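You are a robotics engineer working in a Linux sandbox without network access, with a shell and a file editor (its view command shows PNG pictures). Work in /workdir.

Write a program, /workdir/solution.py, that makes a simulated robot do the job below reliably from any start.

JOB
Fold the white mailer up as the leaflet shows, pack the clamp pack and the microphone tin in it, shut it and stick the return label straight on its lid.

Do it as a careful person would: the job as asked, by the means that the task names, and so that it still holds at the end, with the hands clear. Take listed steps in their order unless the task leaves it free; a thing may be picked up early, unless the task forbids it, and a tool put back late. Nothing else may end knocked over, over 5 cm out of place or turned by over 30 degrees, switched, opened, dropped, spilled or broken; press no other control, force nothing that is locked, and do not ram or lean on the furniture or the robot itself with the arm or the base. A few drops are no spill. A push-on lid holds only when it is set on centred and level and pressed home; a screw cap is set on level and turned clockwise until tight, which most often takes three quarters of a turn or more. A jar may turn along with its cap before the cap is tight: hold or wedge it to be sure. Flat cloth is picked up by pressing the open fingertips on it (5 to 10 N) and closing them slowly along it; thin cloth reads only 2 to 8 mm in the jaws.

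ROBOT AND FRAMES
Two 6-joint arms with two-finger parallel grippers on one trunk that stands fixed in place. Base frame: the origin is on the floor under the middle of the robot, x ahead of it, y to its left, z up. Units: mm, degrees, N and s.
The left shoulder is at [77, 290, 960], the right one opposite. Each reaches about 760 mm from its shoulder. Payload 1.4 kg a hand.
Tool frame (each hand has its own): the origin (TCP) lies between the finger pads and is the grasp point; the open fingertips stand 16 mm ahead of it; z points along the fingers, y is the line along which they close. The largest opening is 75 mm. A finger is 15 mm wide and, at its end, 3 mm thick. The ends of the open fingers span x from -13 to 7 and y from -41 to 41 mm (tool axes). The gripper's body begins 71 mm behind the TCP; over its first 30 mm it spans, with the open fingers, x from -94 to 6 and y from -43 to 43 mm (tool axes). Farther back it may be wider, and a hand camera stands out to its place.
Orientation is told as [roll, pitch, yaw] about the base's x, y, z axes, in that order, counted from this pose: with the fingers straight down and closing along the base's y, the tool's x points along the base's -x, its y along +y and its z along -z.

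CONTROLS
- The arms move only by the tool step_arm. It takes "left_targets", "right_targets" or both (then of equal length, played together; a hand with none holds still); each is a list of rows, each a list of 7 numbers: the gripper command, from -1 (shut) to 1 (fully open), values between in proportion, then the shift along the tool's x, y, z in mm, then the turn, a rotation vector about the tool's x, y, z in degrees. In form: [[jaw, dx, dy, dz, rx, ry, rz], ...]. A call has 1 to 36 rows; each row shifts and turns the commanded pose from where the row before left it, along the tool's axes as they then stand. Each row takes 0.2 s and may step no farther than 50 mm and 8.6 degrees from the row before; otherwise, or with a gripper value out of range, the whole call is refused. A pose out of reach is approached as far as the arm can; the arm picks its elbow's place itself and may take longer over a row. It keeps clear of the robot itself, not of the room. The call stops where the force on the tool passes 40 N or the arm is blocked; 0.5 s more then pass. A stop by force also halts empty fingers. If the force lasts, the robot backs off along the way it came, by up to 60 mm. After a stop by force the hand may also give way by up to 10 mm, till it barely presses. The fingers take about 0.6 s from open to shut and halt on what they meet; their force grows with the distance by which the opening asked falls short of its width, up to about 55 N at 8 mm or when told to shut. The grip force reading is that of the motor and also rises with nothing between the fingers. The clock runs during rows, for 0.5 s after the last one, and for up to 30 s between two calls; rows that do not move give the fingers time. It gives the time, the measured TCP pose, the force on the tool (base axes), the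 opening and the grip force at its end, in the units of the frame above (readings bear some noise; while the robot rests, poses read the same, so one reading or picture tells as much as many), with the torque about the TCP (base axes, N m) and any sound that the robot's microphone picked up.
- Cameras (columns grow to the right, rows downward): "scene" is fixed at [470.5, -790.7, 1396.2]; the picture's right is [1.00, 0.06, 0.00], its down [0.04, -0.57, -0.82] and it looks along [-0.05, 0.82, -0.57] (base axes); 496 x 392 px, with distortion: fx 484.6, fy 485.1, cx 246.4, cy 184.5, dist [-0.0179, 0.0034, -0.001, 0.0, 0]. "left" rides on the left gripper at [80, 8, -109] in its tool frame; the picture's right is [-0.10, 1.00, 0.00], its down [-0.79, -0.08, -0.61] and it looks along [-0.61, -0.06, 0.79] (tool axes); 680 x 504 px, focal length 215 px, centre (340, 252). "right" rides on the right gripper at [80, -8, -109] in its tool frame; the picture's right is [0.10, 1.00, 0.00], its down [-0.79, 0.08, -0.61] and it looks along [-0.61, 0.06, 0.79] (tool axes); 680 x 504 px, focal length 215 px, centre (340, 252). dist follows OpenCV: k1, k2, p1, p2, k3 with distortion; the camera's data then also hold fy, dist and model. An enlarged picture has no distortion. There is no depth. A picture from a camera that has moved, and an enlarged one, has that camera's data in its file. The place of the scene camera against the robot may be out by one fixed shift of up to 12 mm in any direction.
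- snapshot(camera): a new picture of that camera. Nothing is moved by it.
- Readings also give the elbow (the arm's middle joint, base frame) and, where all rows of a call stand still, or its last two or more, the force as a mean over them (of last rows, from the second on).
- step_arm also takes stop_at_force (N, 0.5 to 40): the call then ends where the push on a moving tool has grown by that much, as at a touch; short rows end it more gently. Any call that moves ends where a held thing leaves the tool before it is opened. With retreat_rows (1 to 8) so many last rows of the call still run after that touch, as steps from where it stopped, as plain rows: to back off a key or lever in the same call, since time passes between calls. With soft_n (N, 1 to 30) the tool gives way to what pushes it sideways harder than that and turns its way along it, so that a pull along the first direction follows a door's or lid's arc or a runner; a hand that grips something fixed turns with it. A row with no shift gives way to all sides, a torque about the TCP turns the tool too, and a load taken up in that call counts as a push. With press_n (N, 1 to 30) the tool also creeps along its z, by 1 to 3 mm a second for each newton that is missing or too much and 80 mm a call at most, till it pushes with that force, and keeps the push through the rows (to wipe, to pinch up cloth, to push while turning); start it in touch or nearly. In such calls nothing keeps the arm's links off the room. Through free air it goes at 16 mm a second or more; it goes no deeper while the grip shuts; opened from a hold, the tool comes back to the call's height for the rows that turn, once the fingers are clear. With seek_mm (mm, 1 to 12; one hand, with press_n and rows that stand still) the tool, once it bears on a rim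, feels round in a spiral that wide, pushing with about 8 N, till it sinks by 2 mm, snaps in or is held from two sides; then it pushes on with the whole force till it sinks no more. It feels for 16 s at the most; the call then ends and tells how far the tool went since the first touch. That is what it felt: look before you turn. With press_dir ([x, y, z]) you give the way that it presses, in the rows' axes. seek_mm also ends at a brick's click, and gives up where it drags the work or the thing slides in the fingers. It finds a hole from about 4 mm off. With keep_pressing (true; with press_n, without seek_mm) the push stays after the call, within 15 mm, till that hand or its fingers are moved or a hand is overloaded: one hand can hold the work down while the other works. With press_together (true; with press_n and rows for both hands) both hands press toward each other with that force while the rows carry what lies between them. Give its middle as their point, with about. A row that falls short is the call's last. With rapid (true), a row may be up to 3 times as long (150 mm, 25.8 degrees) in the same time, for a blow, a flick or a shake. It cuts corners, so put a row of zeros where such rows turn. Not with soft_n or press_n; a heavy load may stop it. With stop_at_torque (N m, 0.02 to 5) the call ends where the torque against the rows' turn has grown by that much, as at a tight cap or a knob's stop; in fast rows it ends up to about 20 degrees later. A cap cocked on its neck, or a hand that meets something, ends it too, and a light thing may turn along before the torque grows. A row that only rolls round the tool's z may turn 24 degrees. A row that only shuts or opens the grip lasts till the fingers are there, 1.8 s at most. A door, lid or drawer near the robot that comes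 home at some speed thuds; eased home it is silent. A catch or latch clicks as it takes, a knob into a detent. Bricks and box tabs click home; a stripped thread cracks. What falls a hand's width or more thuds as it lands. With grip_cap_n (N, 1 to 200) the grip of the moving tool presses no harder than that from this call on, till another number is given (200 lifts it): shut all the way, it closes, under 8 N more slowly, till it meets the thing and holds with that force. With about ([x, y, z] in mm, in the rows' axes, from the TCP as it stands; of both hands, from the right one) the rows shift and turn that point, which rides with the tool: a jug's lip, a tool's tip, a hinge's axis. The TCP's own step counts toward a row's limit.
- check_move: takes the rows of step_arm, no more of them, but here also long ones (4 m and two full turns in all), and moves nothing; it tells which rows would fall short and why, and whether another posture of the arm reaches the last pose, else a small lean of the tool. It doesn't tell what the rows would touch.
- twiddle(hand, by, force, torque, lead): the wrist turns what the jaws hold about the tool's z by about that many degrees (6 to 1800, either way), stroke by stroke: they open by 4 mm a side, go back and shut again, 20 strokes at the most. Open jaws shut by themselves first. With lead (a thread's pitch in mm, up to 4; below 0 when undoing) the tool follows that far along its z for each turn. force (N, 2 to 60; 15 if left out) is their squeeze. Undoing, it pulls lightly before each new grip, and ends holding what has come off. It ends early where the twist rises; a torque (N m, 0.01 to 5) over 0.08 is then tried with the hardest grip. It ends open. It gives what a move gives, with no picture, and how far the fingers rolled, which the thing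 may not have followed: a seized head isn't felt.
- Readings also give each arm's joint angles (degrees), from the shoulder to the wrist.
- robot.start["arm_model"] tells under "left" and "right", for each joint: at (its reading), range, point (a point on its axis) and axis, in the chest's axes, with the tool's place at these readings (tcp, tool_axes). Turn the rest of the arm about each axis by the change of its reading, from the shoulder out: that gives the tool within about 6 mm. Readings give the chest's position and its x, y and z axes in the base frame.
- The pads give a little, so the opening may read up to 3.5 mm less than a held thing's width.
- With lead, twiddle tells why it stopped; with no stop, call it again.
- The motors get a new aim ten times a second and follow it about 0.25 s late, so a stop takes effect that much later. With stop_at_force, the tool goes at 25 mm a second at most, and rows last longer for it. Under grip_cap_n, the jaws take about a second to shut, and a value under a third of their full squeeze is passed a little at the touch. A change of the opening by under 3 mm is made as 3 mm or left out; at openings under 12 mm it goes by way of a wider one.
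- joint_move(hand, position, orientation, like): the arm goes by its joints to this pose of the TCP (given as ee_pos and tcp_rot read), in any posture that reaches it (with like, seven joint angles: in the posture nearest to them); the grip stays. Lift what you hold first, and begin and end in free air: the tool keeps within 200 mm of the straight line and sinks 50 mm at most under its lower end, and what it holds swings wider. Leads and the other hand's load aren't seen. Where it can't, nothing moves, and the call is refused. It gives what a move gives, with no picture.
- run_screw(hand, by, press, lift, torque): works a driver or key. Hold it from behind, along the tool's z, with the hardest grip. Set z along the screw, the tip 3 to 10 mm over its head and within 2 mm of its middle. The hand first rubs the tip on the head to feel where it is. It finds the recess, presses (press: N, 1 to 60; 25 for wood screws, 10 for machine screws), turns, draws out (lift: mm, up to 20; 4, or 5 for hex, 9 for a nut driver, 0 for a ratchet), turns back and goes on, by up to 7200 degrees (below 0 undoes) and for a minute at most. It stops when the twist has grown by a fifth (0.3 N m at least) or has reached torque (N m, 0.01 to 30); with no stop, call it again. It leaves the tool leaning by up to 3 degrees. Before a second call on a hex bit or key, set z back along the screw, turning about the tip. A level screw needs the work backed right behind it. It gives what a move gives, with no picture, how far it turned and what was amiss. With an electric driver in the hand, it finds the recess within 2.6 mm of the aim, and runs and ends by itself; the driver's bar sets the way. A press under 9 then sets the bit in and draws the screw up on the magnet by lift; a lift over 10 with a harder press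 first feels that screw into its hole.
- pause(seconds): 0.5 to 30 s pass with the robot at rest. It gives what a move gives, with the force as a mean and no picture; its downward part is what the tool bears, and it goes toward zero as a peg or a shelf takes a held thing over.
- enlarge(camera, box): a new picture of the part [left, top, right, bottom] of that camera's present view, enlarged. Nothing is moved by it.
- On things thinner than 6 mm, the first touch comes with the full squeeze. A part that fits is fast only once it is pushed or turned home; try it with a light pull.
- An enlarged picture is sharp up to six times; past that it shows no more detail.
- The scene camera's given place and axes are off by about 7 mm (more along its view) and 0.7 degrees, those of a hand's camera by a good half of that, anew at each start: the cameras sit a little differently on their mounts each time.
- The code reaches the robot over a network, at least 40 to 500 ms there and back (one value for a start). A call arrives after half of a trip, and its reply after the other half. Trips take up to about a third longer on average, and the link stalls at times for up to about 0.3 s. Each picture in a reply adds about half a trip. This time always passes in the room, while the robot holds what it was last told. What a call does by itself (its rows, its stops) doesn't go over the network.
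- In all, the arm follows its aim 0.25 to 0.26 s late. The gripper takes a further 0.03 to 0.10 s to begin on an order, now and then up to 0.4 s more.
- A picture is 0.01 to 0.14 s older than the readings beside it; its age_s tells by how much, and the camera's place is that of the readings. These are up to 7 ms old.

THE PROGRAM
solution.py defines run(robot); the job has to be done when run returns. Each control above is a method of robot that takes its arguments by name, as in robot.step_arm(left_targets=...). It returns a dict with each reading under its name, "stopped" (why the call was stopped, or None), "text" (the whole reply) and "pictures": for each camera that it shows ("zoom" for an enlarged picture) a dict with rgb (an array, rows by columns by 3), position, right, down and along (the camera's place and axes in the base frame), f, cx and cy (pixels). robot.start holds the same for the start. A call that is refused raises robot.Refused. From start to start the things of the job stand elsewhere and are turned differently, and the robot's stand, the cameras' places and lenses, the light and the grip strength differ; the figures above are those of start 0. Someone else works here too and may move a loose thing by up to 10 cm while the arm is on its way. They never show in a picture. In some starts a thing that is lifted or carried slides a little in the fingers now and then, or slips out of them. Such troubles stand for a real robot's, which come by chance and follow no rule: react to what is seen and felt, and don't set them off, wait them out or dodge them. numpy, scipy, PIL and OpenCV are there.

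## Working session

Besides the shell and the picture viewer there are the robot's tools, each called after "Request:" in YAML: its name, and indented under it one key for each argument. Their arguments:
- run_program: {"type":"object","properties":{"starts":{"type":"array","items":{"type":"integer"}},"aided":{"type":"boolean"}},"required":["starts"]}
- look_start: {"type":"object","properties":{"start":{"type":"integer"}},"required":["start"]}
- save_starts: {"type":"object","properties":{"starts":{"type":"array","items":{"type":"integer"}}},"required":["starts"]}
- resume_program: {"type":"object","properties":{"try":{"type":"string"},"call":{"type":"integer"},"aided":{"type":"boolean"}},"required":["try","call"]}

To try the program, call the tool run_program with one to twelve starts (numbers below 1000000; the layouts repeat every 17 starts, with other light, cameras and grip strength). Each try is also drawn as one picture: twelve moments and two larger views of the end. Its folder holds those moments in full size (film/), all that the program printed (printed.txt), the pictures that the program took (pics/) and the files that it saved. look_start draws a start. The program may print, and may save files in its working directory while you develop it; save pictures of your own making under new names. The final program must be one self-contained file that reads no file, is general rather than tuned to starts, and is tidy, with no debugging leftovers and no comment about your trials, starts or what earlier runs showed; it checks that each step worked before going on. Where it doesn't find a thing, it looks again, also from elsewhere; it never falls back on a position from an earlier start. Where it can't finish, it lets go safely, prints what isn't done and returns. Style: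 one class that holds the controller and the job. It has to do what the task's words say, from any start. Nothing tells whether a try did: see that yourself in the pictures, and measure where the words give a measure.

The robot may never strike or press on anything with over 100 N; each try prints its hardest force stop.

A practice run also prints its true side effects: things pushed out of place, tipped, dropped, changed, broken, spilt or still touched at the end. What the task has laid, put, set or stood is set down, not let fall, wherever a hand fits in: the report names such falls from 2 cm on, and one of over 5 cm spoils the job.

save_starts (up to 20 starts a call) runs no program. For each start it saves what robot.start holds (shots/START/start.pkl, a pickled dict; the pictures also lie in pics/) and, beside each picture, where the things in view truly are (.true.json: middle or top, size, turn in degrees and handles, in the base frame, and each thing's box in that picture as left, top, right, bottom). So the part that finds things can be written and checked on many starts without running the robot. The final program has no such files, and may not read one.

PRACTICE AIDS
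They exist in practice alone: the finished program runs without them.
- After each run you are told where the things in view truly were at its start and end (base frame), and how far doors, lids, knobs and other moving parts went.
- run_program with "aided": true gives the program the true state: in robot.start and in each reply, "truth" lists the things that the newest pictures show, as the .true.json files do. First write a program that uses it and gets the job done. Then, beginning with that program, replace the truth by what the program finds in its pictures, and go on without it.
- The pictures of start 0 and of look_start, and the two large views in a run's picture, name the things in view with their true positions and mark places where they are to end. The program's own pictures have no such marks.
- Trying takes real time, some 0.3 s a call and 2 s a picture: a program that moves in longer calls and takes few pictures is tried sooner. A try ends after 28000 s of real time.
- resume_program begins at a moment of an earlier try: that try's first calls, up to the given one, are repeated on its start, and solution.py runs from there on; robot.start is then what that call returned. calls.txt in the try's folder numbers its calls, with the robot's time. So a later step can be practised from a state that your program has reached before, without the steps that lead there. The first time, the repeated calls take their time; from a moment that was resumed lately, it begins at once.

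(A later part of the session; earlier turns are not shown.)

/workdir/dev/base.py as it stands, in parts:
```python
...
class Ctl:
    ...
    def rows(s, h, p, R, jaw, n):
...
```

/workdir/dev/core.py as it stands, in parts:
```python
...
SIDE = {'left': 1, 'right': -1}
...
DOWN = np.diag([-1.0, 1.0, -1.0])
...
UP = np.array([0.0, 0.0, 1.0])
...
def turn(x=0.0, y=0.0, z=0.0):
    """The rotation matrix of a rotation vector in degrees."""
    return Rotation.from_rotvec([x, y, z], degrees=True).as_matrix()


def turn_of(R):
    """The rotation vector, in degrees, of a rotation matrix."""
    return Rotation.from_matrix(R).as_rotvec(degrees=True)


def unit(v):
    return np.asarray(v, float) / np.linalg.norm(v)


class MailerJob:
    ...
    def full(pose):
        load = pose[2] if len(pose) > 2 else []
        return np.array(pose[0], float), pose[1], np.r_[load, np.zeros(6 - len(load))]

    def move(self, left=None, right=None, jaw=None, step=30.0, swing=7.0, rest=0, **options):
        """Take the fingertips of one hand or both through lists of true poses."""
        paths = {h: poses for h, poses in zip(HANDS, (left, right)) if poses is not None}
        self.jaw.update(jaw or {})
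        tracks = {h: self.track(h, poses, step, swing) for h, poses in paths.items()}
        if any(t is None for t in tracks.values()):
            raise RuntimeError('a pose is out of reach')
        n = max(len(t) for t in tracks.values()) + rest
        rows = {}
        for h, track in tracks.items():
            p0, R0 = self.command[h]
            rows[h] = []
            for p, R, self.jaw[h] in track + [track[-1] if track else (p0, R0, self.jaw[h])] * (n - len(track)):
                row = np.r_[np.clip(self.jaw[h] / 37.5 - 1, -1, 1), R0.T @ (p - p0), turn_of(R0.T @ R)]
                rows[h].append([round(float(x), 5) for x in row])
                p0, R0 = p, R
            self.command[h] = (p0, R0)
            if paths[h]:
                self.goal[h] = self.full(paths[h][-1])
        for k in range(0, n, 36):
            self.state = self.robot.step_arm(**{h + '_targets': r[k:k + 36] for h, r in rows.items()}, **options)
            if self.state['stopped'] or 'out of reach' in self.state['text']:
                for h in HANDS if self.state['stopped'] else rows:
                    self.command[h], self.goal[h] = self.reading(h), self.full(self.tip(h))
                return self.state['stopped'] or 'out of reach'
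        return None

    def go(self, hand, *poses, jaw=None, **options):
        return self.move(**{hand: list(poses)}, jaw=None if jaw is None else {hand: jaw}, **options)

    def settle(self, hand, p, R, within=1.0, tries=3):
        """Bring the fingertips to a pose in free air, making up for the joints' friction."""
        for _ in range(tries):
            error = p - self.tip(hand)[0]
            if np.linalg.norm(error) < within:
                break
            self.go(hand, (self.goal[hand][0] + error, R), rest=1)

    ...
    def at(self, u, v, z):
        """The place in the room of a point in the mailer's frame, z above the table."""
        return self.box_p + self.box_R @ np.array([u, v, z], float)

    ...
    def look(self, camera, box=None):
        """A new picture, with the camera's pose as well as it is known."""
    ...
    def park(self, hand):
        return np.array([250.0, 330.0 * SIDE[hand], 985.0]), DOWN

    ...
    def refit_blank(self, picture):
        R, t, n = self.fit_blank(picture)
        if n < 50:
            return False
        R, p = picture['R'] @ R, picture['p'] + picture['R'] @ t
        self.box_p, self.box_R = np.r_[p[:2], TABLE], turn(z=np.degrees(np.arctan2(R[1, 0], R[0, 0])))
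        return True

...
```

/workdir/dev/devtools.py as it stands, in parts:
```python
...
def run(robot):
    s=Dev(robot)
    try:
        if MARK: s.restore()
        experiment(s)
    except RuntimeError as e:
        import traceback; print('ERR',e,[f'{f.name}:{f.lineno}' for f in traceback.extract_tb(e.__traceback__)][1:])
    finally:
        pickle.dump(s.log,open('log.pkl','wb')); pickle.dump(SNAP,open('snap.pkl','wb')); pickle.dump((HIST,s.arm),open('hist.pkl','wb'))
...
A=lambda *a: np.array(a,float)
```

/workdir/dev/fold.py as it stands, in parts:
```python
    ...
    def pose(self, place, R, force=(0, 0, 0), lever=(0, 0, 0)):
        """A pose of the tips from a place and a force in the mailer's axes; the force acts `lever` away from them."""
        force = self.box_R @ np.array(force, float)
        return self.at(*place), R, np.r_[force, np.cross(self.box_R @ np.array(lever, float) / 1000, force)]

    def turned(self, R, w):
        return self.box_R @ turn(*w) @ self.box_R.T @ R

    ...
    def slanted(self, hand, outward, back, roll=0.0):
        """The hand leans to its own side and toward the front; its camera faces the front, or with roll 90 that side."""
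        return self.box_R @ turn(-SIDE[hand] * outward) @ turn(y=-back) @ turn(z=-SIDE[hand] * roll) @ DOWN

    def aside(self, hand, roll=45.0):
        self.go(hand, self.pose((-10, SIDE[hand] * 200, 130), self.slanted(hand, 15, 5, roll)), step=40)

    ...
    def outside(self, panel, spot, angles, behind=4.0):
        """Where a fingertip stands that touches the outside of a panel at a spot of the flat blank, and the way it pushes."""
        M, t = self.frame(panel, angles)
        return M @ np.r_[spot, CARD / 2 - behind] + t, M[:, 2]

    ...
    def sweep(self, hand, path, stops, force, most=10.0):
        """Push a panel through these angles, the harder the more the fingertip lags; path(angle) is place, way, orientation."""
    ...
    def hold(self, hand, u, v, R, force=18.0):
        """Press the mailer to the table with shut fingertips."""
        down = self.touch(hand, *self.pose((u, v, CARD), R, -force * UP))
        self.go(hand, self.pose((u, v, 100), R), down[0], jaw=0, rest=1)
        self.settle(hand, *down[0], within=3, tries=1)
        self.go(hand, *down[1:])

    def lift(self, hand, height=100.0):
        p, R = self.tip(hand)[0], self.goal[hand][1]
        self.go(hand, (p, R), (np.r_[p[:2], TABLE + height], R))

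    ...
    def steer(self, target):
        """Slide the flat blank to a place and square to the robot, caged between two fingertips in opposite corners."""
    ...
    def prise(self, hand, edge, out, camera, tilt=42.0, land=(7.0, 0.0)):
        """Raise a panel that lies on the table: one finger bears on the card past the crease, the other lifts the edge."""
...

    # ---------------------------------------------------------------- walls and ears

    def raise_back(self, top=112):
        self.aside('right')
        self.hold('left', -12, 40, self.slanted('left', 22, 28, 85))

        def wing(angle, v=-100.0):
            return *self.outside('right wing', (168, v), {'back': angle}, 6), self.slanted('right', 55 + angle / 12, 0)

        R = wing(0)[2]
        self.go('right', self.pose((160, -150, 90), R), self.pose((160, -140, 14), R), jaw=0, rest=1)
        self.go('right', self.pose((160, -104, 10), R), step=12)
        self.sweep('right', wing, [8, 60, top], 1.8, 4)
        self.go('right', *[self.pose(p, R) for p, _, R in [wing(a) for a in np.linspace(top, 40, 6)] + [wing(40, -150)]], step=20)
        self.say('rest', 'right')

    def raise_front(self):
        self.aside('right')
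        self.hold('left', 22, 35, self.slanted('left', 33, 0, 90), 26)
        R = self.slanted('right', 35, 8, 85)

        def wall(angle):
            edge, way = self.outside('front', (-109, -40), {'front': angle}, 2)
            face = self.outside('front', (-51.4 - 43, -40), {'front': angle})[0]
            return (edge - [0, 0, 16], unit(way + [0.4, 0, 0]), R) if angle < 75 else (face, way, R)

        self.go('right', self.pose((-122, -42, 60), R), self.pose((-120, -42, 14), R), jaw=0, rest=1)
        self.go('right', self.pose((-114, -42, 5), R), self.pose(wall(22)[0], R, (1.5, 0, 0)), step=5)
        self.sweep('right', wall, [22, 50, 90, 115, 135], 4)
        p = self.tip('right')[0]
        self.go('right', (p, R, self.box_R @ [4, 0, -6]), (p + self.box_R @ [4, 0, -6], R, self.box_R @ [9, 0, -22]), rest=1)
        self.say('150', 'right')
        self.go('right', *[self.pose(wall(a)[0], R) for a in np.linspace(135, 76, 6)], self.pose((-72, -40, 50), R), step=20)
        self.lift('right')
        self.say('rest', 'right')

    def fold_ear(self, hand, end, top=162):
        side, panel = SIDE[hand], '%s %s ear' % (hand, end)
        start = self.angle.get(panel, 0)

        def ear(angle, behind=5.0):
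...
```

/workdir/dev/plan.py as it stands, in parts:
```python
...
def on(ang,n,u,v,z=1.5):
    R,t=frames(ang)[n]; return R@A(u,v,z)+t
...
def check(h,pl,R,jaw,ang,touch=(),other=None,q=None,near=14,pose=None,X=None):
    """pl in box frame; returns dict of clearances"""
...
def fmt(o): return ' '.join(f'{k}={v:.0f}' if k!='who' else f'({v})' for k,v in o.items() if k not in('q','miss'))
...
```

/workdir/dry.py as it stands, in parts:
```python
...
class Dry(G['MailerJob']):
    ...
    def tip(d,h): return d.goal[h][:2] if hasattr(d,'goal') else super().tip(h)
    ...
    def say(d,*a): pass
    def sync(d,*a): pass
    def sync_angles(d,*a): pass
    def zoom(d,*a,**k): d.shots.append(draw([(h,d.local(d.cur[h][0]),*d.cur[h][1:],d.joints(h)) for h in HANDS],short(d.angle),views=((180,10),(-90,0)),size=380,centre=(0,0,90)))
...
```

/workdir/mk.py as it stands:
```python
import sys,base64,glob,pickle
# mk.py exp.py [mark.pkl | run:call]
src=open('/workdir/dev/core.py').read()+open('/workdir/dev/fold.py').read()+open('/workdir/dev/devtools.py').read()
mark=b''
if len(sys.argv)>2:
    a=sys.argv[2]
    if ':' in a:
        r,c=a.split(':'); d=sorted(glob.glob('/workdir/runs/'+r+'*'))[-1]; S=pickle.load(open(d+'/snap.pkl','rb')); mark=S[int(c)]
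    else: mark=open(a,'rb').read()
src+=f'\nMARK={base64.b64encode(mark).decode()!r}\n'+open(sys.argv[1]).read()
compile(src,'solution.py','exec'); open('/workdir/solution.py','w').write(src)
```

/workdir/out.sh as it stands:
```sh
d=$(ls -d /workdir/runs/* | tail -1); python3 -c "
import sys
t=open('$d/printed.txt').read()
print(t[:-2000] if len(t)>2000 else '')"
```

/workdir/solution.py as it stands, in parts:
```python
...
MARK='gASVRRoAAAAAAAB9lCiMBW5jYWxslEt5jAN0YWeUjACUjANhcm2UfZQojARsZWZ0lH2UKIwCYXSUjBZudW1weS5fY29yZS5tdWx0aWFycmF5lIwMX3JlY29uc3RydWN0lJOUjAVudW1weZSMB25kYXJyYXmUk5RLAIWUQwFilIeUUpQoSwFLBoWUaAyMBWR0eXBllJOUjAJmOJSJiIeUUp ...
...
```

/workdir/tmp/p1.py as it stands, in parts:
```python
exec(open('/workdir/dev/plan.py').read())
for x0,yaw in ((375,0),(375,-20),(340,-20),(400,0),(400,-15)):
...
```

```bash
cd /workdir && cat runs/042_start0/printed.txt | cut -c1-200; grep -n "prise(" dev/e1[7-9].py dev/e2*.py | head; cat runs/032_start0/printed.txt | cut -c1-200 | tail -12
```

```text
120 held R(-17.8,-47.9,16.9) d(-5,3,10) r(1,1,1) F(-5,4,13) w0 F=159 B=47 LFe=-73 RFe=-73 Lt=1 Rt=1 Ri=15 |box 1,5,1 y1 t0
121 rest1 R(-67.5,-40.9,39.0) d(-1,1,2) r(0,-0,-0) F(4,3,-2) w0 F=95 B=47 lid=1 LFe=-41 RFe=-41 Lt=1 Rt=1 |box 1,5,1 y1 t0
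122 later R(-68.5,-41.1,38.8) d(-0,1,2) r(0,-0,-0) F(1,1,-0) w0 F=95 B=47 lid=1 LFe=-41 RFe=-41 Lt=1 Rt=1 |box 1,5,1 y1 t0
123 max R(-7.3,-49.4,20.6) d(-15,5,6) r(2,4,2) F(-4,4,11) w0 F=159 B=47 LFe=-72 RFe=-72 Lt=1 Rt=1 Ri=15 |box 2,5,1 y1 t0
124 rest2 R(-68.8,-40.3,37.7) d(0,0,3) r(1,-0,-0) F(2,1,-0) w0 F=95 B=47 lid=1 LFe=-41 RFe=-41 Lt=1 Rt=1 |box 2,5,1 y1 t0
125 max R(-6.2,-48.5,20.5) d(-16,4,6) r(1,4,1) F(-3,4,11) w0 F=160 B=47 LFe=-75 RFe=-75 Lt=1 Rt=1 Ri=15 |box 2,5,1 y1 t0
126 rest3 R(-69.3,-40.6,38.6) d(1,1,3) r(0,-1,-0) F(1,2,-1) w0 F=96 B=47 lid=1 LFe=-42 RFe=-42 Lt=1 Rt=1 |box 2,5,1 y1 t0
127 max R(-5.9,-50.3,17.1) d(-17,6,9) r(2,4,1) F(-8,4,23) w0 F=162 B=47 LFe=-79 RFe=-79 Lt=1 Rt=1 Ri=15 |box 2,5,1 y1 t0
128 rest4 R(-67.7,-41.5,38.2) d(-1,1,3) r(0,-1,-0) F(3,1,-1) w0 F=96 B=47 lid=1 LFe=-44 RFe=-44 Lt=1 Rt=1 |box 2,5,1 y1 t0
dev/e18.py:5:            if s.prise(h,e,o,c,t,l): break
115 sweep 50 4.0N lag 8 R(-96.4,-43.7,23.7) d(6,4,5) r(1,-1,-0) F(-6,-2,-2) w0 F=42 B=47 lid=1 Lt=1 Li=14 |box 1,5,1 y1 t0
116 sweep 90 4.9N lag -2 R(-53.5,-44.3,43.0) d(-2,4,1) r(0,1,1) F(-4,-1,-0) w0 F=91 B=47 lid=1 Lt=1 Rt=1 |box 1,5,1 y1 t0
117 sweep 115 4.7N lag -0 R(-37.4,-44.3,40.0) d(1,4,2) r(1,0,1) F(-6,-2,1) w0 F=113 B=47 lid=1 Lt=1 Rt=1 |box 1,5,1 y1 t0
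118 sweep 135 4.6N lag 0 R(-26.4,-44.6,32.5) d(3,5,2) r(1,-0,1) F(-6,-2,3) w0 F=134 B=47 lid=1 Lt=1 Rt=1 |box 1,5,1 y1 t0
119 150 R(-21.9,-47.5,23.3) d(-1,3,3) r(1,1,0) F(-8,1,20) w0 F=146 B=47 lid=1 LFe=-24 RFe=-24 Lt=1 Rt=1 |box 1,5,1 y1 t0
121 rest R(-68.4,-39.2,97.7) d(-1,0,2) r(0,-0,-0) F(-0,-1,-2) w0 F=79 B=47 lid=1 LFe=-11 RFe=-11 Lt=1 Li=14 |box 1,5,1 y1 t0
124 round R(-61.9,-105.0,22.7) d(9,53,1) r(9,-2,6) F(-8,-20,21) w46 F=94 B=47 lid=1 LFe=-11 RFe=43 Lt=1 Rt=1 Ri=15 |box 1,5,1 y1 t0
   ! 125 stopped in row 4 (right hand): the held thing left the tool; the commanded pose is now the measured one
125 ABORT L(17.6,35.2,6.3) d(4,-0,-3) r(0,-1,-0) F(0,-0,3) w0 R(-55.9,-71.9,18.7) d(0,0,0) r(0,0,0) F(0,1,-1) w9 F=80 B=47 lid=1 LFe=-11 RFe=162 Lt=1 Rt=1 Ri=15 |box 1,5,2 y0 t0
ERR stopped in row 4 (right hand): the held thing left the tool; the commanded pose is now the measured one ['experiment:674', 'fold_front_ear:564', 'go:200', 'move:612']
```

```bash
cd /workdir && cat dev/e18.py && cp dev/fold.py dev/fold_q.py && python3 - <<'E'
s=open('dev/fold.py').read()
a=s.index("    # ---------------------------------------------------------------- walls and ears")
new='''    # ---------------------------------------------------------------- walls and ears

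    def raise_front(self):
        self.aside('right')
        self.hold('left', 22, 35, self.slanted('left', 33, 0, 90), 26)
        R = self.slanted('right', 35, 8, 85)

        def wall(angle):
            edge, way = self.outside('front', (-109, -40), {'front': angle}, 2)
            face = self.outside('front', (-51.4 - 43, -40), {'front': angle})[0]
            return (edge - [0, 0, 16], unit(way + [0.4, 0, 0]), R) if angle < 75 else (face, way, R)

        self.go('right', self.pose((-122, -42, 60), R), self.pose((-120, -42, 14), R), jaw=0, rest=1)
        self.go('right', self.pose((-114, -42, 5), R), self.pose(wall(22)[0], R, (1.5, 0, 0)), step=5)
        self.sweep('right', wall, [22, 50, 90, 115, 138], 4)
        self.go('right', *[self.pose(wall(a)[0], R) for a in np.linspace(135, 76, 6)], self.pose((-86, -40, 40), R), step=20)
        self.lift('right')
        self.lift('left')
        self.say('rest', 'right')

    def by_front(self, angle, press=0.0, back=0.0, tilt=0.0):
        """The pose of the right hand that holds the front wall at this angle, the mailer rolled about its right edge."""
        R = self.turned(self.slanted('right', 20, 0, 90), (0, angle - 90, 0))
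        place = self.outside('front', (-80, -42), {'front': angle}, 0)[0] - back * self.box_R.T @ R[:, 2]
        edge = np.array([0, -83.0, 0])
        return self.pose(edge + turn(tilt) @ (place - edge), self.turned(R, (tilt, 0, 0)), -press * UP)

    def grip_front(self, angle):
        self.go('right', self.by_front(angle, back=80), self.by_front(angle, back=42), jaw=40, rest=1)
        self.settle('right', *self.by_front(angle, back=42)[:2], within=2)
        self.go('right', self.by_front(angle), step=15, rest=1)
        self.go('right', jaw=0, rest=2)
        self.say('gripped', 'right')

    def raise_back(self, top=128):
        def wing(angle, v=100.0):
            return *self.outside('left wing', (168, v), {'back': angle}, 6), self.slanted('left', 55 + angle / 16, 0)

        R = wing(0)[2]
        self.go('right', self.by_front(66, 3, tilt=10), rest=1)
        self.say('tilted', 'right')
        self.go('left', self.pose((160, 150, 100), R), self.pose((160, 142, 22), R), jaw=0, rest=1)
        self.go('left', self.pose((162, 102, 16), R), step=12)
        self.go('right', self.by_front(66, 3), self.by_front(58, 14), rest=1)
        self.say('down', 'left', 'right')
        self.sweep('left', wing, [8, 60, 100, top], 1.8, 4)
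        p, _, R = wing(top)
        self.go('left', self.pose(p, R, (-0.5, 0, -2.5)))
        self.go('right', self.by_front(58), jaw=30, rest=2)
        self.go('right', self.by_front(58, back=35), self.pose((-105, -170, 90), self.slanted('right', 20, 10, 90)))
        self.say('let go', 'left')
        R = self.slanted('right', 18, -6, 90)

        def wall(angle, behind=4.0):
            return *self.outside('back', (94, -30), {'back': angle}, behind), R

        self.go('right', self.pose((45, -170, 110), R), self.pose((45, -40, 90), R), self.pose(wall(top, 18)[0], R), jaw=0)
        self.go('right', *[self.pose(wall(a)[0], R, (-f / 3, 0, -f)) for a, f in ((top, 0), (top, 3), (138, 6), (146, 12))], step=8)
        self.say('pressed', 'left', 'right')
        p, R_left = self.tip('left')[0], self.goal['left'][1]
        self.go('left', (p + self.box_R @ [0, 45, 25], R_left), (p + self.box_R @ [0, 100, 70], R_left))
        for f in (22, 26, 26):
            self.go('right', self.pose(wall(155)[0], R, (-f / 3, 0, -f)), rest=10)
            self.say('flat', 'right')
        self.go('right', *[self.pose(wall(a, b)[0], R) for a, b in ((150, 4), (135, 4), (120, 4), (105, 4), (92, 10))], step=12)
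        self.say('rest', 'right')

'''
open('dev/fold.py','w').write(s[:a]+new)
E
cat > dev/e27.py <<'E'
def experiment(s):
    s.angle={}
    if MARK:
        s.steer(A(375,10,740))
        print(s.refit_blank(s.look('right')),s.box_p,turn_of(s.box_R)); s.say('at')
        s.go('left',s.park('left'))
        for k in range(3):
            if s.prise('right',(-109,-45),(-1,0),(0,-1),44): break
    s.say('prised'); s.sync(); s.raise_front(); s.angle['front']=68; s.aside('left'); s.sync(); s.sync_angles()
    s.grip_front(s.angle['front'])
    s.raise_back()
    s.zoom(s.at(0,0,60),200,'back')
E
python3 dry.py dev/e27.py 375 10 0
```

```text
def experiment(s):
    s.sync()
    for h,e,o,c,t,l in (('right',(106.3,-94),(1,0),(0,-1),48,(8,8)),):
        for k in range(3):
            if s.prise(h,e,o,c,t,l): break
        s.say('prised')
    s.sync()
    s.raise_back(); s.zoom(s.at(50,0,50),220,'back')
    s.lift('left'); s.lift('right',150); s.angle={'back':55}; s.sync()
    s.raise_front(); s.zoom(s.at(0,0,50),220,'front')
1 __init__:14 ljoint=13
2 __init__:14 rjoint=11
22 raise_back:558 rboard=-1
27 raise_back:563 rboard=5
calls 35
```

```bash
cd /workdir && python3 - <<'E'
s=open('dev/fold.py').read()
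a=s.index("    def raise_back(self")
new='''    def raise_back(self, front):
        def wing(angle, v=100.0):
            return *self.outside('left wing', (158, v), {'back': angle}, 6), self.slanted('left', 55 + angle / 16, 0)

        def follow(a, b):
            self.go('left', *[self.pose(p, R) for p, _, R in map(wing, np.linspace(a, b, 6))], step=20)

        R = wing(0)[2]
        self.grip_front(front)
        self.go('right', self.by_front(front, 3, tilt=10), rest=1)
        self.say('tilted', 'right')
        self.go('left', self.pose((150, 150, 100), R), self.pose((150, 142, 22), R), jaw=0, rest=1)
        self.go('left', self.pose((155, 102, 16), R), step=12)
        self.go('right', self.by_front(front, 3), rest=1)
        self.release_front(front)
        self.say('down', 'left', 'right')
        self.hold('right', -12, -40, self.slanted('right', 22, 25, 85), 20)
        self.sweep('left', wing, [8, 60, 104], 1.8, 4)
        follow(104, 45)
        self.lift('right')
        self.say('rest', 'left')
        self.hold('right', 0, -160, self.slanted('right', 12, 5), 24)
        self.sweep('left', wing, [45, 90, 115, 134], 1.2, 3)
        p, _, R = wing(134)
        self.go('left', self.pose(p, R, (-0.8, 0, -2.8)))
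        R = self.slanted('right', 8, 0)

        def wall(angle, behind=4.0):
            return *self.outside('back', (90, -10), {'back': angle}, behind), R

        self.lift('right', 130)
        self.say('let go', 'left')
        self.go('right', self.pose((45, -10, 130), R), self.pose(wall(132, 18)[0], R), jaw=0)
        self.go('right', *[self.pose(wall(a)[0], R, (-f / 3, 0, -f)) for a, f in ((132, 0), (132, 3), (138, 6), (146, 12))], step=8)
        self.say('pressed', 'left', 'right')
        p, R_left = self.tip('left')[0], self.goal['left'][1]
        self.go('left', (p + self.box_R @ [0, 45, 25], R_left), (p + self.box_R @ [0, 100, 70], R_left))
        for f in (22, 26, 26):
            self.go('right', self.pose(wall(155)[0], R, (-f / 3, 0, -f)), rest=10)
            self.say('flat', 'right')
        R = self.slanted('right', 30, -20, 90)
        self.go('right', *[self.pose(wall(a, b)[0], R) for a, b in ((150, 4), (135, 4), (120, 4), (105, 8), (92, 20))], step=12)
        self.say('rest', 'right')

    def release_front(self, angle):
        self.go('right', self.by_front(angle), jaw=30, rest=2)
        self.go('right', self.by_front(angle, back=45), self.by_front(angle, back=80))

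'''
open('dev/fold.py','w').write(s[:a]+new)
E
cat > dev/e27.py <<'E'
def experiment(s):
    s.angle={}
    if MARK:
        s.steer(A(375,10,740))
        print(s.refit_blank(s.look('right')),s.box_p,turn_of(s.box_R)); s.say('at')
        s.go('left',s.park('left'))
        for k in range(3):
            if s.prise('right',(-109,-45),(-1,0),(0,-1),44): break
    s.say('prised'); s.sync(); s.raise_front(); s.angle['front']=68; s.aside('left'); s.sync(); s.sync_angles()
    s.raise_back(s.angle['front'])
    s.zoom(s.at(0,0,60),200,'back')
E
python3 dry.py dev/e27.py 375 10 0; grep -n "prise(" dev/e17.py dev/e19.py dev/e2*.py; grep -n "(-109" dev/e1*.py | head
```

```text
1 __init__:14 ljoint=13
2 __init__:14 rjoint=11
25 raise_back hold:446 rbody:F=5
26 raise_back hold:448 rbody:F=-6
calls 44
dev/e27.py:8:            if s.prise('right',(-109,-45),(-1,0),(0,-1),44): break
```

```bash
cd /workdir && cat dev/e17.py; sed -i "s/self.hold('right', -12, -40, self.slanted('right', 22, 25, 85), 20)/self.hold('right', 12, -40, self.slanted('right', 22, 15, 88), 20)/; s/\[8, 60, 104\]/[8, 50, 88]/; s/follow(104, 45)/follow(88, 38)/; s/\[45, 90, 115, 134\], 1.2/[38, 80, 110, 134], 1.2/" dev/fold.py; python3 dry.py dev/e27.py 375 10 0; cat runs/028*/printed.txt runs/029*/printed.txt | cut -c1-160 | head -20
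```

```text
def hold(s,h,u,v,F=20):
    g=SIDE[h]; R=s.turned(s.leaning(180,26,180),(-g*22,0,0))
    down=s.touch(h,*s.pose((u,v,3),R,(0,0,-F)))
    s.go(h,s.pose((u,v,110),R),down[0],jaw=0,rest=1); s.settle(h,*down[0],within=2); s.go(h,*down[1:])
def roll(s,h):
    g=SIDE[h]
    def P(w,z,tilt,jaw,fw=0,fz=0):
        R=s.turned(s.leaning(180,26,180),(-g*tilt,0,0)); out=A(0,g*cd(tilt),-sd(tilt))
        return s.pose(A(0,g*w,z)+out*jaw/2,R,(0,g*fw,fz))+(jaw,)
    s.go(h,P(222,80,45,0),P(222,16,45,0),rest=1); s.settle(h,*P(220,12,45,0)[:2],within=2)
    s.go(h,P(216,3,45,0,0,-2),P(204,3,45,0,-2,-2),P(192,5,45,0,-2,0),step=8); s.say('in',h)
    s.go(h,P(184,24,45,0,-1,1),P(155,52,45,0,-1,1),step=12); s.say('a',h)
    s.go(h,P(120,76,42,20,-1.5,0.5),P(88,84,38,45,-2,0),step=15); s.say('b',h)
    s.go(h,P(60,78,30,60,-2,-1),P(42,64,25,60,-1,-2),step=12); s.say('c',h); s.zoom(s.at(0,g*70,40),110,'c')
    s.go(h,P(42,45,18,58,0,-3),P(44,26,8,52,0,-3),step=8); s.say('d',h); s.zoom(s.at(0,g*70,40),110,'d')
    s.go(h,P(60,20,3,30,0,-2),P(68,18,0,18,0,-2),step=5,rest=2); s.say('e',h)
    s.go(h,P(74,18,0,9,0,-2),step=3,rest=3); s.say('f %.0fN'%s.state[h+'_grasp_force'],h); s.zoom(s.at(0,g*70,40),110,'f')
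    s.go(h,P(74,18,0,30),rest=3); s.say('open',h)
    s.go(h,P(64,90,0,40),rest=3); s.say('up',h); s.zoom(s.at(0,g*70,40),110,'up')
def experiment(s):
    hold(s,'left',0,30); s.say('hold','left')
    roll(s,'right')
1 __init__:14 ljoint=13
2 __init__:14 rjoint=11
calls 44
 58 pinch 0.05 12N L(-25.7,173.1,0.1) d(1,-3,1) r(-1,-0,0) F(-0,-0,22) w63  |box 1,7,2 y1 t0
 59 tilt L(-25.0,161.9,21.3) d(0,-1,1) r(1,-0,-1) F(0,3,23) w57 Lt=9 Li=39 |box 1,7,2 y1 t0
 61 prised Lt=1 Li=14 |box -0,6,2 y1 t0
 66 pinch 0.05 8N R(-78.9,-50.9,0.5) d(2,1,1) r(0,-1,0) F(-2,-2,24) w61 Lt=1 Rt=1 Ri=15 |box 3,6,2 y1 t0
 67 tilt R(-67.1,-50.9,14.5) d(-3,1,5) r(1,1,-1) F(-3,-2,23) w47 F=7 Lt=1 Rt=1 Ri=15 |box 4,6,2 y1 t0
 69 prised F=7 Lt=1 Rt=1 Ri=15 |box 3,6,2 y1 t0
 74 pinch 0.05 11N R(75.5,-92.5,-1.1) d(-1,-1,2) r(0,1,-0) F(1,1,22) w62 F=7 B=1 Rt=1 Ri=15 |box 4,6,2 y1 t0
 75 tilt R(46.0,-95.8,3.4) d(17,2,20) r(0,-5,-1) F(0,0,20) w12 F=7 Rt=1 Ri=15 |box 6,6,2 y2 t0
 81 pinch 0.05 8N R(76.3,-91.9,-1.3) d(-2,-2,2) r(-1,0,-0) F(-1,1,23) w62 F=7 B=1 Rt=1 Ri=15 |box 4,7,2 y2 t0
 82 tilt R(48.6,-94.3,6.4) d(15,0,17) r(-0,-5,-1) F(-2,3,22) w21 F=7 lid=-1 Rt=1 Ri=15 |box 5,7,2 y2 t0
 84 prised F=7 Rt=1 Ri=15 |box 4,7,2 y2 t0
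 90 under R(162.8,-103.3,17.0) d(-3,-1,-7) r(-0,1,-0) F(3,-1,0) w0 F=7 Lt=1 Li=14 |box 5,7,1 y2 t0
 91 top R(10.6,-105.5,104.3) d(3,1,8) r(1,-2,0) F(3,0,-2) w0 F=7 Lt=1 Rt=1 Li=14 Ri=15 |box 5,7,1 y2 t0
 92 rest R(143.2,-149.0,72.1) d(1,-1,-0) r(0,0,-0) F(-6,1,0) w0 F=7 Lt=1 Rt=1 Li=14 Ri=15 |box 5,7,1 y2 t0
   ! 99 right hand out of reach, approached as far as the arm can: row 12 (row 12: the arm would meet the robot's body; short by 25.0 mm and 0.0 degrees)
 99 ABORT L(26.0,27.4,1.6) d(2,-2,1) r(-1,-1,-0) F(-2,2,19) w0 R(-124.0,-33.2,67.1) d(0,0,0) r(0,0,0) F(-1,-1,3) w0 F=7 Lt=1 Li=14 |box 5,7,1 y2 t0
ERR out of reach ['experiment:615', 'raise_front:512', 'go:199', 'move:551']
 67 toe R(-58.8,-46.5,3.6) d(-10,-3,2) r(-1,2,0) F(-2,-2,1) w74 Lt=1 Rt=1 Ri=15 |box 13,9,2 y1 t0
 69 pinch 0.03 11N R(-63.4,-48.7,-2.4) d(-5,-1,4) r(-0,2,-0) F(-0,-0,25) w73 Lt=1 Rt=1 Ri=15 |box 14,9,1 y1 t0
 70 tilt 0N R(-32.4,-45.4,5.8) d(-26,-5,17) r(-3,6,-2) F(5,2,25) w17 Rt=1 Ri=15 |box 13,10,1 y1 t0
```

```bash
cd /workdir && python3 mk.py dev/e27.py tmp/cal0.pkl && echo ok
```

```text
ok
```

Request:
resume_program:
  try: "009_start0"
  call: 35
  aided: true

```text
start 0: the program crashed; ended at 62 s after 4 calls; force stops 0; side effects: none; picture: runs/044_start0/film.png
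truly, at the start (base frame, mm): white mailer middle [432.0, -7.0, 741.0], turned -121.0 degrees; clamp pack middle [454.0, 276.0, 752.0], turned -25.0 degrees; white mailer inside top [435.0, -9.0, 743.0], turned -121.0 degrees; microphone tin middle [500.0, 360.0, 752.0], turned -29.0 degrees; return label middle [460.0, -315.0, 815.0], turned -101.0 degrees; white mailer left front ear middle [417.0, 122.0, 741.0], turned to -0.0 degrees (shut 90.0, open 0.0); white mailer front wall middle [364.0, 35.0, 741.0], turned to 0.0 degrees (shut 90.0, open 0.0); white mailer right front ear middle [312.0, -54.0, 741.0], turned to -0.0 degrees (shut 90.0, open 0.0); white mailer right wall top middle [358.0, -130.0, 741.0], turned to -0.0 degrees (shut 90.0, open 0.0); white mailer right inner wall middle [342.0, -156.0, 741.0], turned to -0.0 degrees (shut 90.0, open 0.0); white mailer left outer wall middle [490.0, 89.0, 741.0], turned to -0.0 degrees (shut 90.0, open 0.0); white mailer right outer wall middle [374.0, -103.0, 741.0], turned to -0.0 degrees (shut 90.0, open 0.0); white mailer left wall top middle [506.0, 117.0, 741.0], turned to -0.0 degrees (shut 90.0, open 0.0); white mailer left inner wall middle [522.0, 143.0, 741.0], turned to -0.0 degrees (shut 90.0, open 0.0); white mailer right back ear middle [446.0, -135.0, 741.0], turned to 0.0 degrees (shut 90.0, open 0.0); loan tray middle [477.0, 318.0, 744.0], turned -29.0 degrees
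truly, at the end (base frame, mm): white mailer middle [432.0, -7.0, 741.0], turned -121.0 degrees; clamp pack middle [454.0, 276.0, 752.0], turned -25.0 degrees; white mailer inside top [435.0, -9.0, 743.0], turned -121.0 degrees; microphone tin middle [500.0, 360.0, 752.0], turned -29.0 degrees; return label middle [460.0, -315.0, 815.0], turned -101.0 degrees; white mailer left front ear middle [417.0, 122.0, 741.0], turned to -0.0 degrees (shut 90.0, open 0.0); white mailer right back ear middle [446.0, -135.0, 741.0], turned to 0.0 degrees (shut 90.0, open 0.0); white mailer left wall top middle [506.0, 117.0, 741.0], turned to -0.0 degrees (shut 90.0, open 0.0); white mailer right wall top middle [358.0, -130.0, 741.0], turned to -0.0 degrees (shut 90.0, open 0.0); white mailer left inner wall middle [522.0, 143.0, 741.0], turned to -0.0 degrees (shut 90.0, open 0.0); white mailer right inner wall middle [342.0, -156.0, 741.0], turned to -0.0 degrees (shut 90.0, open 0.0); white mailer left outer wall middle [490.0, 89.0, 741.0], turned to -0.0 degrees (shut 90.0, open 0.0); white mailer right outer wall middle [374.0, -103.0, 741.0], turned to -0.0 degrees (shut 90.0, open 0.0); white mailer right lid wing middle [520.0, -168.0, 741.0], turned to 0.0 degrees (shut 90.0, open 0.0); white mailer back wall middle [501.0, -48.0, 741.0], turned to -0.0 degrees (shut 90.0, open 0.0); white mailer front wall middle [364.0, 35.0, 741.0], turned to 0.0 degrees (shut 90.0, open 0.0)
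truly, parts that move: white mailer left front ear turns from 90 (shut) to 0 (open) degrees: -0 at the start, -0 to -0 on the way, -0 at the end; white mailer front wall turns from 90 (shut) to 0 (open) degrees: 0 at the start, 0 to 0 on the way, 0 at the end; white mailer right front ear turns from 90 (shut) to 0 (open) degrees: -0 at the start, -0 to -0 on the way, -0 at the end; white mailer right wall top turns from 90 (shut) to 0 (open) degrees: -0 at the start, -0 to -0 on the way, -0 at the end; white mailer right inner wall turns from 90 (shut) to 0 (open) degrees: -0 at the start, -0 to -0 on the way, -0 at the end; white mailer left outer wall turns from 90 (shut) to 0 (open) degrees: -0 at the start, -0 to -0 on the way, -0 at the end; white mailer right outer wall turns from 90 (shut) to 0 (open) degrees: -0 at the start, -0 to -0 on the way, -0 at the end; white mailer left wall top turns from 90 (shut) to 0 (open) degrees: -0 at the start, -0 to -0 on the way, -0 at the end
Traceback (most recent call last):
  File "solution.py", line 674, in run
    experiment(s)
    ~~~~~~~~~~^^^
  File "solution.py", line 687, in experiment
    s.steer(A(375,10,740))
    ~~~~~~~^^^^^^^^^^^^^^^
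  File "solution.py", line 476, in steer
    self.move(**paths, rest=1)
    ~~~~~~~~~^^^^^^^^^^^^^^^^^
  File "solution.py", line 623, in move
    ok=k.pop('ok',False); r=super().move(*a,**k)
                            ~~~~~~~~~~~~^^^^^^^^
  File "solution.py", line 192, in move
    self.state = self.robot.step_arm(**{h + '_targets': r[k:k + 36] for h, r in rows.items()}, **options)
                 ~~~~~~~~~~~~~~~~~~~^^^^^^^^^^^^^^^^^^^^^^^^^^^^^^^^^^^^^^^^^^^^^^^^^^^^^^^^^^^^^^^^^^^^^
  File "solution.py", line 610, in f
    s.ncall+=1; r=a(**k)
                  ~^^^^^
Refused: row 12 steps farther than a row can; nothing moved
```

```bash
cd /workdir && sh out.sh
```

```text
(no output)
```

```bash
cd /workdir && python3 - <<'E'
s=open('dev/core.py').read()
a=s.index("        rows = {}\n"); b=s.index("        for k in range(0, n, 36):")
new='''        rows, jaws = {h: [] for h in tracks}, dict(self.jaw)
        for k in range(n):
            aims = {h: t[min(k, len(t) - 1)] if t else (*self.command[h], jaws[h]) for h, t in tracks.items()}
            steps = {h: (p - self.command[h][0], turn_of(self.command[h][1].T @ R)) for h, (p, R, _) in aims.items()}
            parts = 1 + int(max(max(np.linalg.norm(d) / 48, np.linalg.norm(w) / 8.5) for d, w in steps.values()))
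            for h, (d, w) in steps.items():
                for i in range(parts):
                    R = self.command[h][1] @ turn(*(w * i / parts))
                    row = np.r_[np.clip(aims[h][2] / 37.5 - 1, -1, 1), R.T @ d / parts, w / parts]
                    rows[h].append([round(float(x), 5) for x in row])
                self.command[h], self.jaw[h] = aims[h][:2], aims[h][2]
        for h, path in paths.items():
            if path:
                self.goal[h] = self.full(path[-1])
'''
s=s[:a]+new+s[b:].replace("for k in range(0, n, 36):","for k in range(0, max(map(len, rows.values())), 36):",1)
open('dev/core.py','w').write(s)
s=open('dev/devtools.py').read()
s=s.replace("except RuntimeError as e:","except Exception as e:")
open('dev/devtools.py','w').write(s)
E
python3 mk.py dev/e27.py tmp/cal0.pkl && echo ok
```

```text
ok
```

Request:
resume_program:
  try: "009_start0"
  call: 35
  aided: true

```text
start 0: the program ran to its end; ended at 132 s after 35 calls; force stops 0; side effects: ml box front is still touched; picture: runs/045_start0/film.png
truly, at the start (base frame, mm): white mailer middle [432.0, -7.0, 741.0], turned -121.0 degrees; clamp pack middle [454.0, 276.0, 752.0], turned -25.0 degrees; white mailer inside top [435.0, -9.0, 743.0], turned -121.0 degrees; microphone tin middle [500.0, 360.0, 752.0], turned -29.0 degrees; return label middle [460.0, -315.0, 815.0], turned -101.0 degrees; white mailer left front ear middle [417.0, 122.0, 741.0], turned to -0.0 degrees (shut 90.0, open 0.0); white mailer front wall middle [364.0, 35.0, 741.0], turned to 0.0 degrees (shut 90.0, open 0.0); white mailer right front ear middle [312.0, -54.0, 741.0], turned to -0.0 degrees (shut 90.0, open 0.0); white mailer right wall top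 middle [358.0, -130.0, 741.0], turned to -0.0 degrees (shut 90.0, open 0.0); white mailer right inner wall middle [342.0, -156.0, 741.0], turned to -0.0 degrees (shut 90.0, open 0.0); white mailer left outer wall middle [490.0, 89.0, 741.0], turned to -0.0 degrees (shut 90.0, open 0.0); white mailer right outer wall middle [374.0, -103.0, 741.0], turned to -0.0 degrees (shut 90.0, open 0.0); white mailer left wall top middle [506.0, 117.0, 741.0], turned to -0.0 degrees (shut 90.0, open 0.0); white mailer left inner wall middle [522.0, 143.0, 741.0], turned to -0.0 degrees (shut 90.0, open 0.0); white mailer right back ear middle [446.0, -135.0, 741.0], turned to 0.0 degrees (shut 90.0, open 0.0); loan tray middle [477.0, 318.0, 744.0], turned -29.0 degrees
truly, at the end (base frame, mm): white mailer middle [396.0, 11.0, 753.0], turned -94.0 degrees; clamp pack middle [453.0, 277.0, 752.0], turned -26.0 degrees; white mailer inside top [400.0, 11.0, 754.0], turned -94.0 degrees; microphone tin middle [500.0, 361.0, 752.0], turned -30.0 degrees; return label middle [460.0, -315.0, 815.0], turned -101.0 degrees; white mailer front wall middle [334.0, 13.0, 779.0], turned to 67.9 degrees (shut 90.0, open 0.0); white mailer right front ear middle [327.0, -89.0, 768.0], turned to 0.1 degrees (shut 90.0, open 0.0); white mailer right outer wall middle [388.0, -100.0, 743.0], turned to 2.8 degrees (shut 90.0, open 0.0); white mailer left inner wall middle [408.0, 185.0, 770.0], turned to -0.0 degrees (shut 90.0, open 0.0); white mailer right wall top middle [386.0, -132.0, 741.0], turned to 3.0 degrees (shut 90.0, open 0.0); white mailer left wall top middle [406.0, 154.0, 767.0], turned to -0.0 degrees (shut 90.0, open 0.0); white mailer left front ear middle [341.0, 114.0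, 788.0], turned to 0.1 degrees (shut 90.0, open 0.0); white mailer left outer wall middle [404.0, 122.0, 764.0], turned to 0.0 degrees (shut 90.0, open 0.0); white mailer right inner wall middle [384.0, -163.0, 741.0], turned to 0.0 degrees (shut 90.0, open 0.0); white mailer back wall middle [476.0, 5.0, 753.0], turned to -0.0 degrees (shut 90.0, open 0.0); white mailer right back ear middle [467.0, -96.0, 743.0], turned to 1.7 degrees (shut 90.0, open 0.0)
truly, parts that move: white mailer left front ear turns from 90 (shut) to 0 (open) degrees: -0 at the start, -0 to 0.2 on the way, 0.1 at the end; white mailer front wall turns from 90 (shut) to 0 (open) degrees: 0 at the start, 0 to 133.5 on the way, 67.9 at the end; white mailer right front ear turns from 90 (shut) to 0 (open) degrees: -0 at the start, -0 to 0.1 on the way, 0.1 at the end; white mailer right wall top turns from 90 (shut) to 0 (open) degrees: -0 at the start, -0 to 3 on the way, 3 at the end; white mailer right inner wall turns from 90 (shut) to 0 (open) degrees: -0 at the start, -0 to -0 on the way, 0 at the end; white mailer left outer wall turns from 90 (shut) to 0 (open) degrees: -0 at the start, -0 to -0 on the way, 0 at the end; white mailer right outer wall turns from 90 (shut) to 0 (open) degrees: -0 at the start, -0 to 2.8 on the way, 2.8 at the end; white mailer left wall top turns from 90 (shut) to 0 (open) degrees: -0 at the start, -0 to -0 on the way, -0 at the end
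 39 steered L(-160.4,82.7,0.6) d(-14,-12,0) r(-3,2,-0) F(5,5,5) w0 R(66.6,-95.3,0.5) d(-9,4,1) r(0,1,1) F(1,-6,4) w0  |box -44,1,2 y28 t0
True [389.6   5.6 740. ] [ 0.  0. -5.]
 41 at  |box 1,6,2 y1 t0
 46 pinch 0.25 9N R(-76.1,-54.9,-5.7) d(5,10,7) r(3,1,-0) F(-3,-1,27) w74  |box 4,7,1 y1 t0
 47 tilt 6N R(-59.4,-50.4,21.4) d(-3,5,7) r(1,2,-2) F(3,3,30) w60 F=56 |box 4,7,1 y1 t0
 49 prised F=25 |box 6,7,2 y1 t0
 56 sweep 50 4.0N lag 5 R(-94.1,-40.3,25.6) d(4,0,3) r(-0,-1,-0) F(-5,-2,-0) w0 F=45 |box 1,5,1 y1 t0
 57 sweep 90 4.5N lag -4 R(-51.1,-40.3,47.1) d(-4,0,-3) r(-0,1,1) F(-5,-1,0) w0 F=93 |box 1,5,1 y1 t0
 58 sweep 115 4.0N lag 2 R(-38.1,-40.3,43.9) d(1,0,-2) r(0,-0,0) F(-5,-2,2) w0 F=110 |box 1,5,1 y1 t0
 59 sweep 138 4.4N lag 3 R(-23.9,-40.2,35.4) d(2,0,-2) r(0,-0,0) F(-5,-2,4) w0 F=134 |box 1,5,1 y1 t0
 62 rest R(-87.7,-43.2,94.9) d(1,2,5) r(0,-1,-0) F(-0,1,-1) w0 F=68 |box 1,5,1 y1 t0
 69 gripped R(-63.0,-44.4,29.2) d(1,2,-1) r(-0,-0,0) F(-2,-2,1) w2 F=68 |box -0,5,2 y1 t0
 70 tilted R(-62.7,-46.8,35.1) d(1,-1,-0) r(1,0,-0) F(-0,3,5) w2 F=68 RBe=2 Ro=3 Rt=3 |box 1,4,13 y1 t6
ERR a pose is out of reach ['experiment:696', 'raise_back:563', 'go:203', 'move:626', 'move:178']
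```

```bash
cd /workdir && sh out.sh
```

```text
(no output)
```

```bash
cd /workdir && cat > tmp/p2.py <<'E'
exec(open('/workdir/dev/plan.py').read())
print(s.arm['left']['low'],s.arm['left']['high'])
sl=lambda h,o,b,r=0:s.box_R@turn(-SIDE[h]*o)@turn(y=-b)@turn(z=-SIDE[h]*r)@DOWN
for x0,y0,yaw in ((393,5,-4),(375,60,0),(345,-50,0)):
  s.box_p=A(x0,y0,740); s.box_R=turn(z=yaw)
  for o,b,r in ((55,0,0),(55,15,0),(55,15,20),(55,0,-20),(55,0,20)):
    out=[]
    for pl,B in (((150,150,100),0),((155,102,16),0),(None,45),(None,90),(None,134)):
        ang={'B':B,'F':68}
        if pl is None: pl=on(ang,'Lw',158,100,-4.5)
        c=check('left',pl,sl('left',o+B/16,b,r),0,ang,touch=('Lw',)); out.append(fmt(c).replace('joint','j').replace('table','t').replace('board','b').replace('card','c')+(f" {c['q']}" if B==0 and pl[2]==100 and 0 else ''))
    print(x0,y0,(o,b,r),' | '.join(out))
E
python3 tmp/p2.py
```

```text
[-148.  -88.    2.  -88.    2. -118.] [173. 118. 175.  88. 178. 118.]
393 5 (55, 0, 0) j=-14 c=98 (Lwf) t=100 b=298 | j=-13 c=33 (lidf) t=16 b=299 | j=24 c=27 (lidf) t=68 b=274 | j=27 c=28 (lidf) t=100 b=202 | j=25 c=28 (lidf) t=70 b=126
393 5 (55, 15, 0) j=34 c=98 (Lwf) t=98 b=265 | j=36 c=30 (lidf) t=14 b=266 | j=34 c=25 (lidf) t=66 b=242 | j=31 c=25 (lidf) t=98 b=169 | j=29 c=25 (lidf) t=68 b=93
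393 5 (55, 15, 20) j=35 c=98 (Lwf) t=101 b=269 | j=37 c=22 (Lib) t=17 b=265 | j=34 c=27 (lidf) t=69 b=247 | j=32 c=27 (lidf) t=100 b=174 | j=29 c=27 (lidf) t=68 b=99
393 5 (55, 0, -20) j=-14 c=98 (Lwf) t=75 b=297 | j=-12 c=32 (lidf) t=-9 b=297 | j=25 c=26 (lidf) t=43 b=273 | j=27 c=26 (lidf) t=74 b=202 | j=25 c=26 (lidf) t=43 b=124
393 5 (55, 0, 20) j=-12 c=98 (Lwf) t=101 b=302 | j=-9 c=35 (lidf) t=17 b=307 | j=26 c=30 (lidf) t=69 b=280 | j=27 c=30 (lidf) t=101 b=206 | j=25 c=30 (lidf) t=71 b=131
375 60 (55, 0, 0) j=6 c=98 (Lwf) t=100 b=261 | j=29 c=33 (lidf) t=16 b=267 | j=30 c=27 (lidf) t=68 b=242 | j=27 c=28 (lidf) t=100 b=169 | j=25 c=28 (lidf) t=70 b=93
375 60 (55, 15, 0) j=33 c=98 (Lwf) t=98 b=230 | j=35 c=30 (lidf) t=14 b=238 | j=32 c=25 (lidf) t=66 b=211 | j=29 c=25 (lidf) t=98 b=137 | j=26 c=25 (lidf) t=68 b=62
375 60 (55, 15, 20) j=33 c=98 (Lwf) t=101 b=234 | j=35 c=22 (Lib) t=17 b=245 | j=33 c=27 (lidf) t=69 b=215 | j=30 c=27 (lidf) t=100 b=141 | j=26 c=27 (lidf) t=68 b=67
375 60 (55, 0, -20) j=7 c=98 (Lwf) t=75 b=262 | j=29 c=32 (lidf) t=-9 b=265 | j=30 c=26 (lidf) t=43 b=241 | j=28 c=26 (lidf) t=74 b=170 | j=25 c=26 (lidf) t=43 b=91
375 60 (55, 0, 20) j=8 c=98 (Lwf) t=101 b=265 | j=31 c=35 (lidf) t=17 b=274 | j=30 c=30 (lidf) t=69 b=246 | j=27 c=30 (lidf) t=101 b=172 | j=25 c=30 (lidf) t=71 b=97
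345 -50 (55, 0, 0) j=33 c=98 (Lwf) t=100 b=231 | j=35 c=33 (lidf) t=16 b=238 | j=32 c=27 (lidf) t=68 b=212 | j=30 c=28 (lidf) t=100 b=139 | j=29 c=28 (lidf) t=70 b=63
345 -50 (55, 15, 0) j=39 c=98 (Lwf) t=98 b=200 | j=42 c=30 (lidf) t=14 b=209 | j=40 c=25 (lidf) t=66 b=181 | j=39 c=25 (lidf) t=98 b=107 | j=27 c=25 (lidf) t=68 b=32
345 -50 (55, 15, 20) j=39 c=98 (Lwf) t=101 b=204 | j=43 c=22 (Lib) t=17 b=212 | j=41 c=27 (lidf) t=69 b=185 | j=40 c=27 (lidf) t=100 b=111 | j=26 c=27 (lidf) t=68 b=37
345 -50 (55, 0, -20) j=33 c=98 (Lwf) t=75 b=232 | j=34 c=32 (lidf) t=-9 b=235 | j=32 c=26 (lidf) t=43 b=211 | j=30 c=26 (lidf) t=74 b=140 | j=28 c=26 (lidf) t=43 b=61
345 -50 (55, 0, 20) j=34 c=98 (Lwf) t=101 b=235 | j=35 c=35 (lidf) t=17 b=245 | j=32 c=30 (lidf) t=69 b=216 | j=30 c=30 (lidf) t=101 b=142 | j=29 c=30 (lidf) t=71 b=67
```

```bash
cd /workdir && python3 - <<'E'
s=open('dev/fold.py').read()
s=s.replace("self.slanted('left', 55 + angle / 16, 0)","self.slanted('left', 55 + angle / 16, 18 - angle / 8, 10)")
s=s.replace("        self.grip_front(front)\n","")
open('dev/fold.py','w').write(s)
E
cat > dev/e28.py <<'E'
def experiment(s):
    s.angle={'front':68}
    s.box_p,s.box_R=A(375,5,740),np.eye(3); s.go('right',s.by_front(68,2),step=10,rest=1); s.say('moved','right'); s.sync()
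    s.raise_back(68)
    s.zoom(s.at(0,0,60),200,'back')
E
python3 dry.py dev/e28.py 375 5 0; python3 mk.py dev/e28.py 045:69
```

```text
1 __init__:14 ljoint=13
2 __init__:14 rjoint=11
calls 29
```

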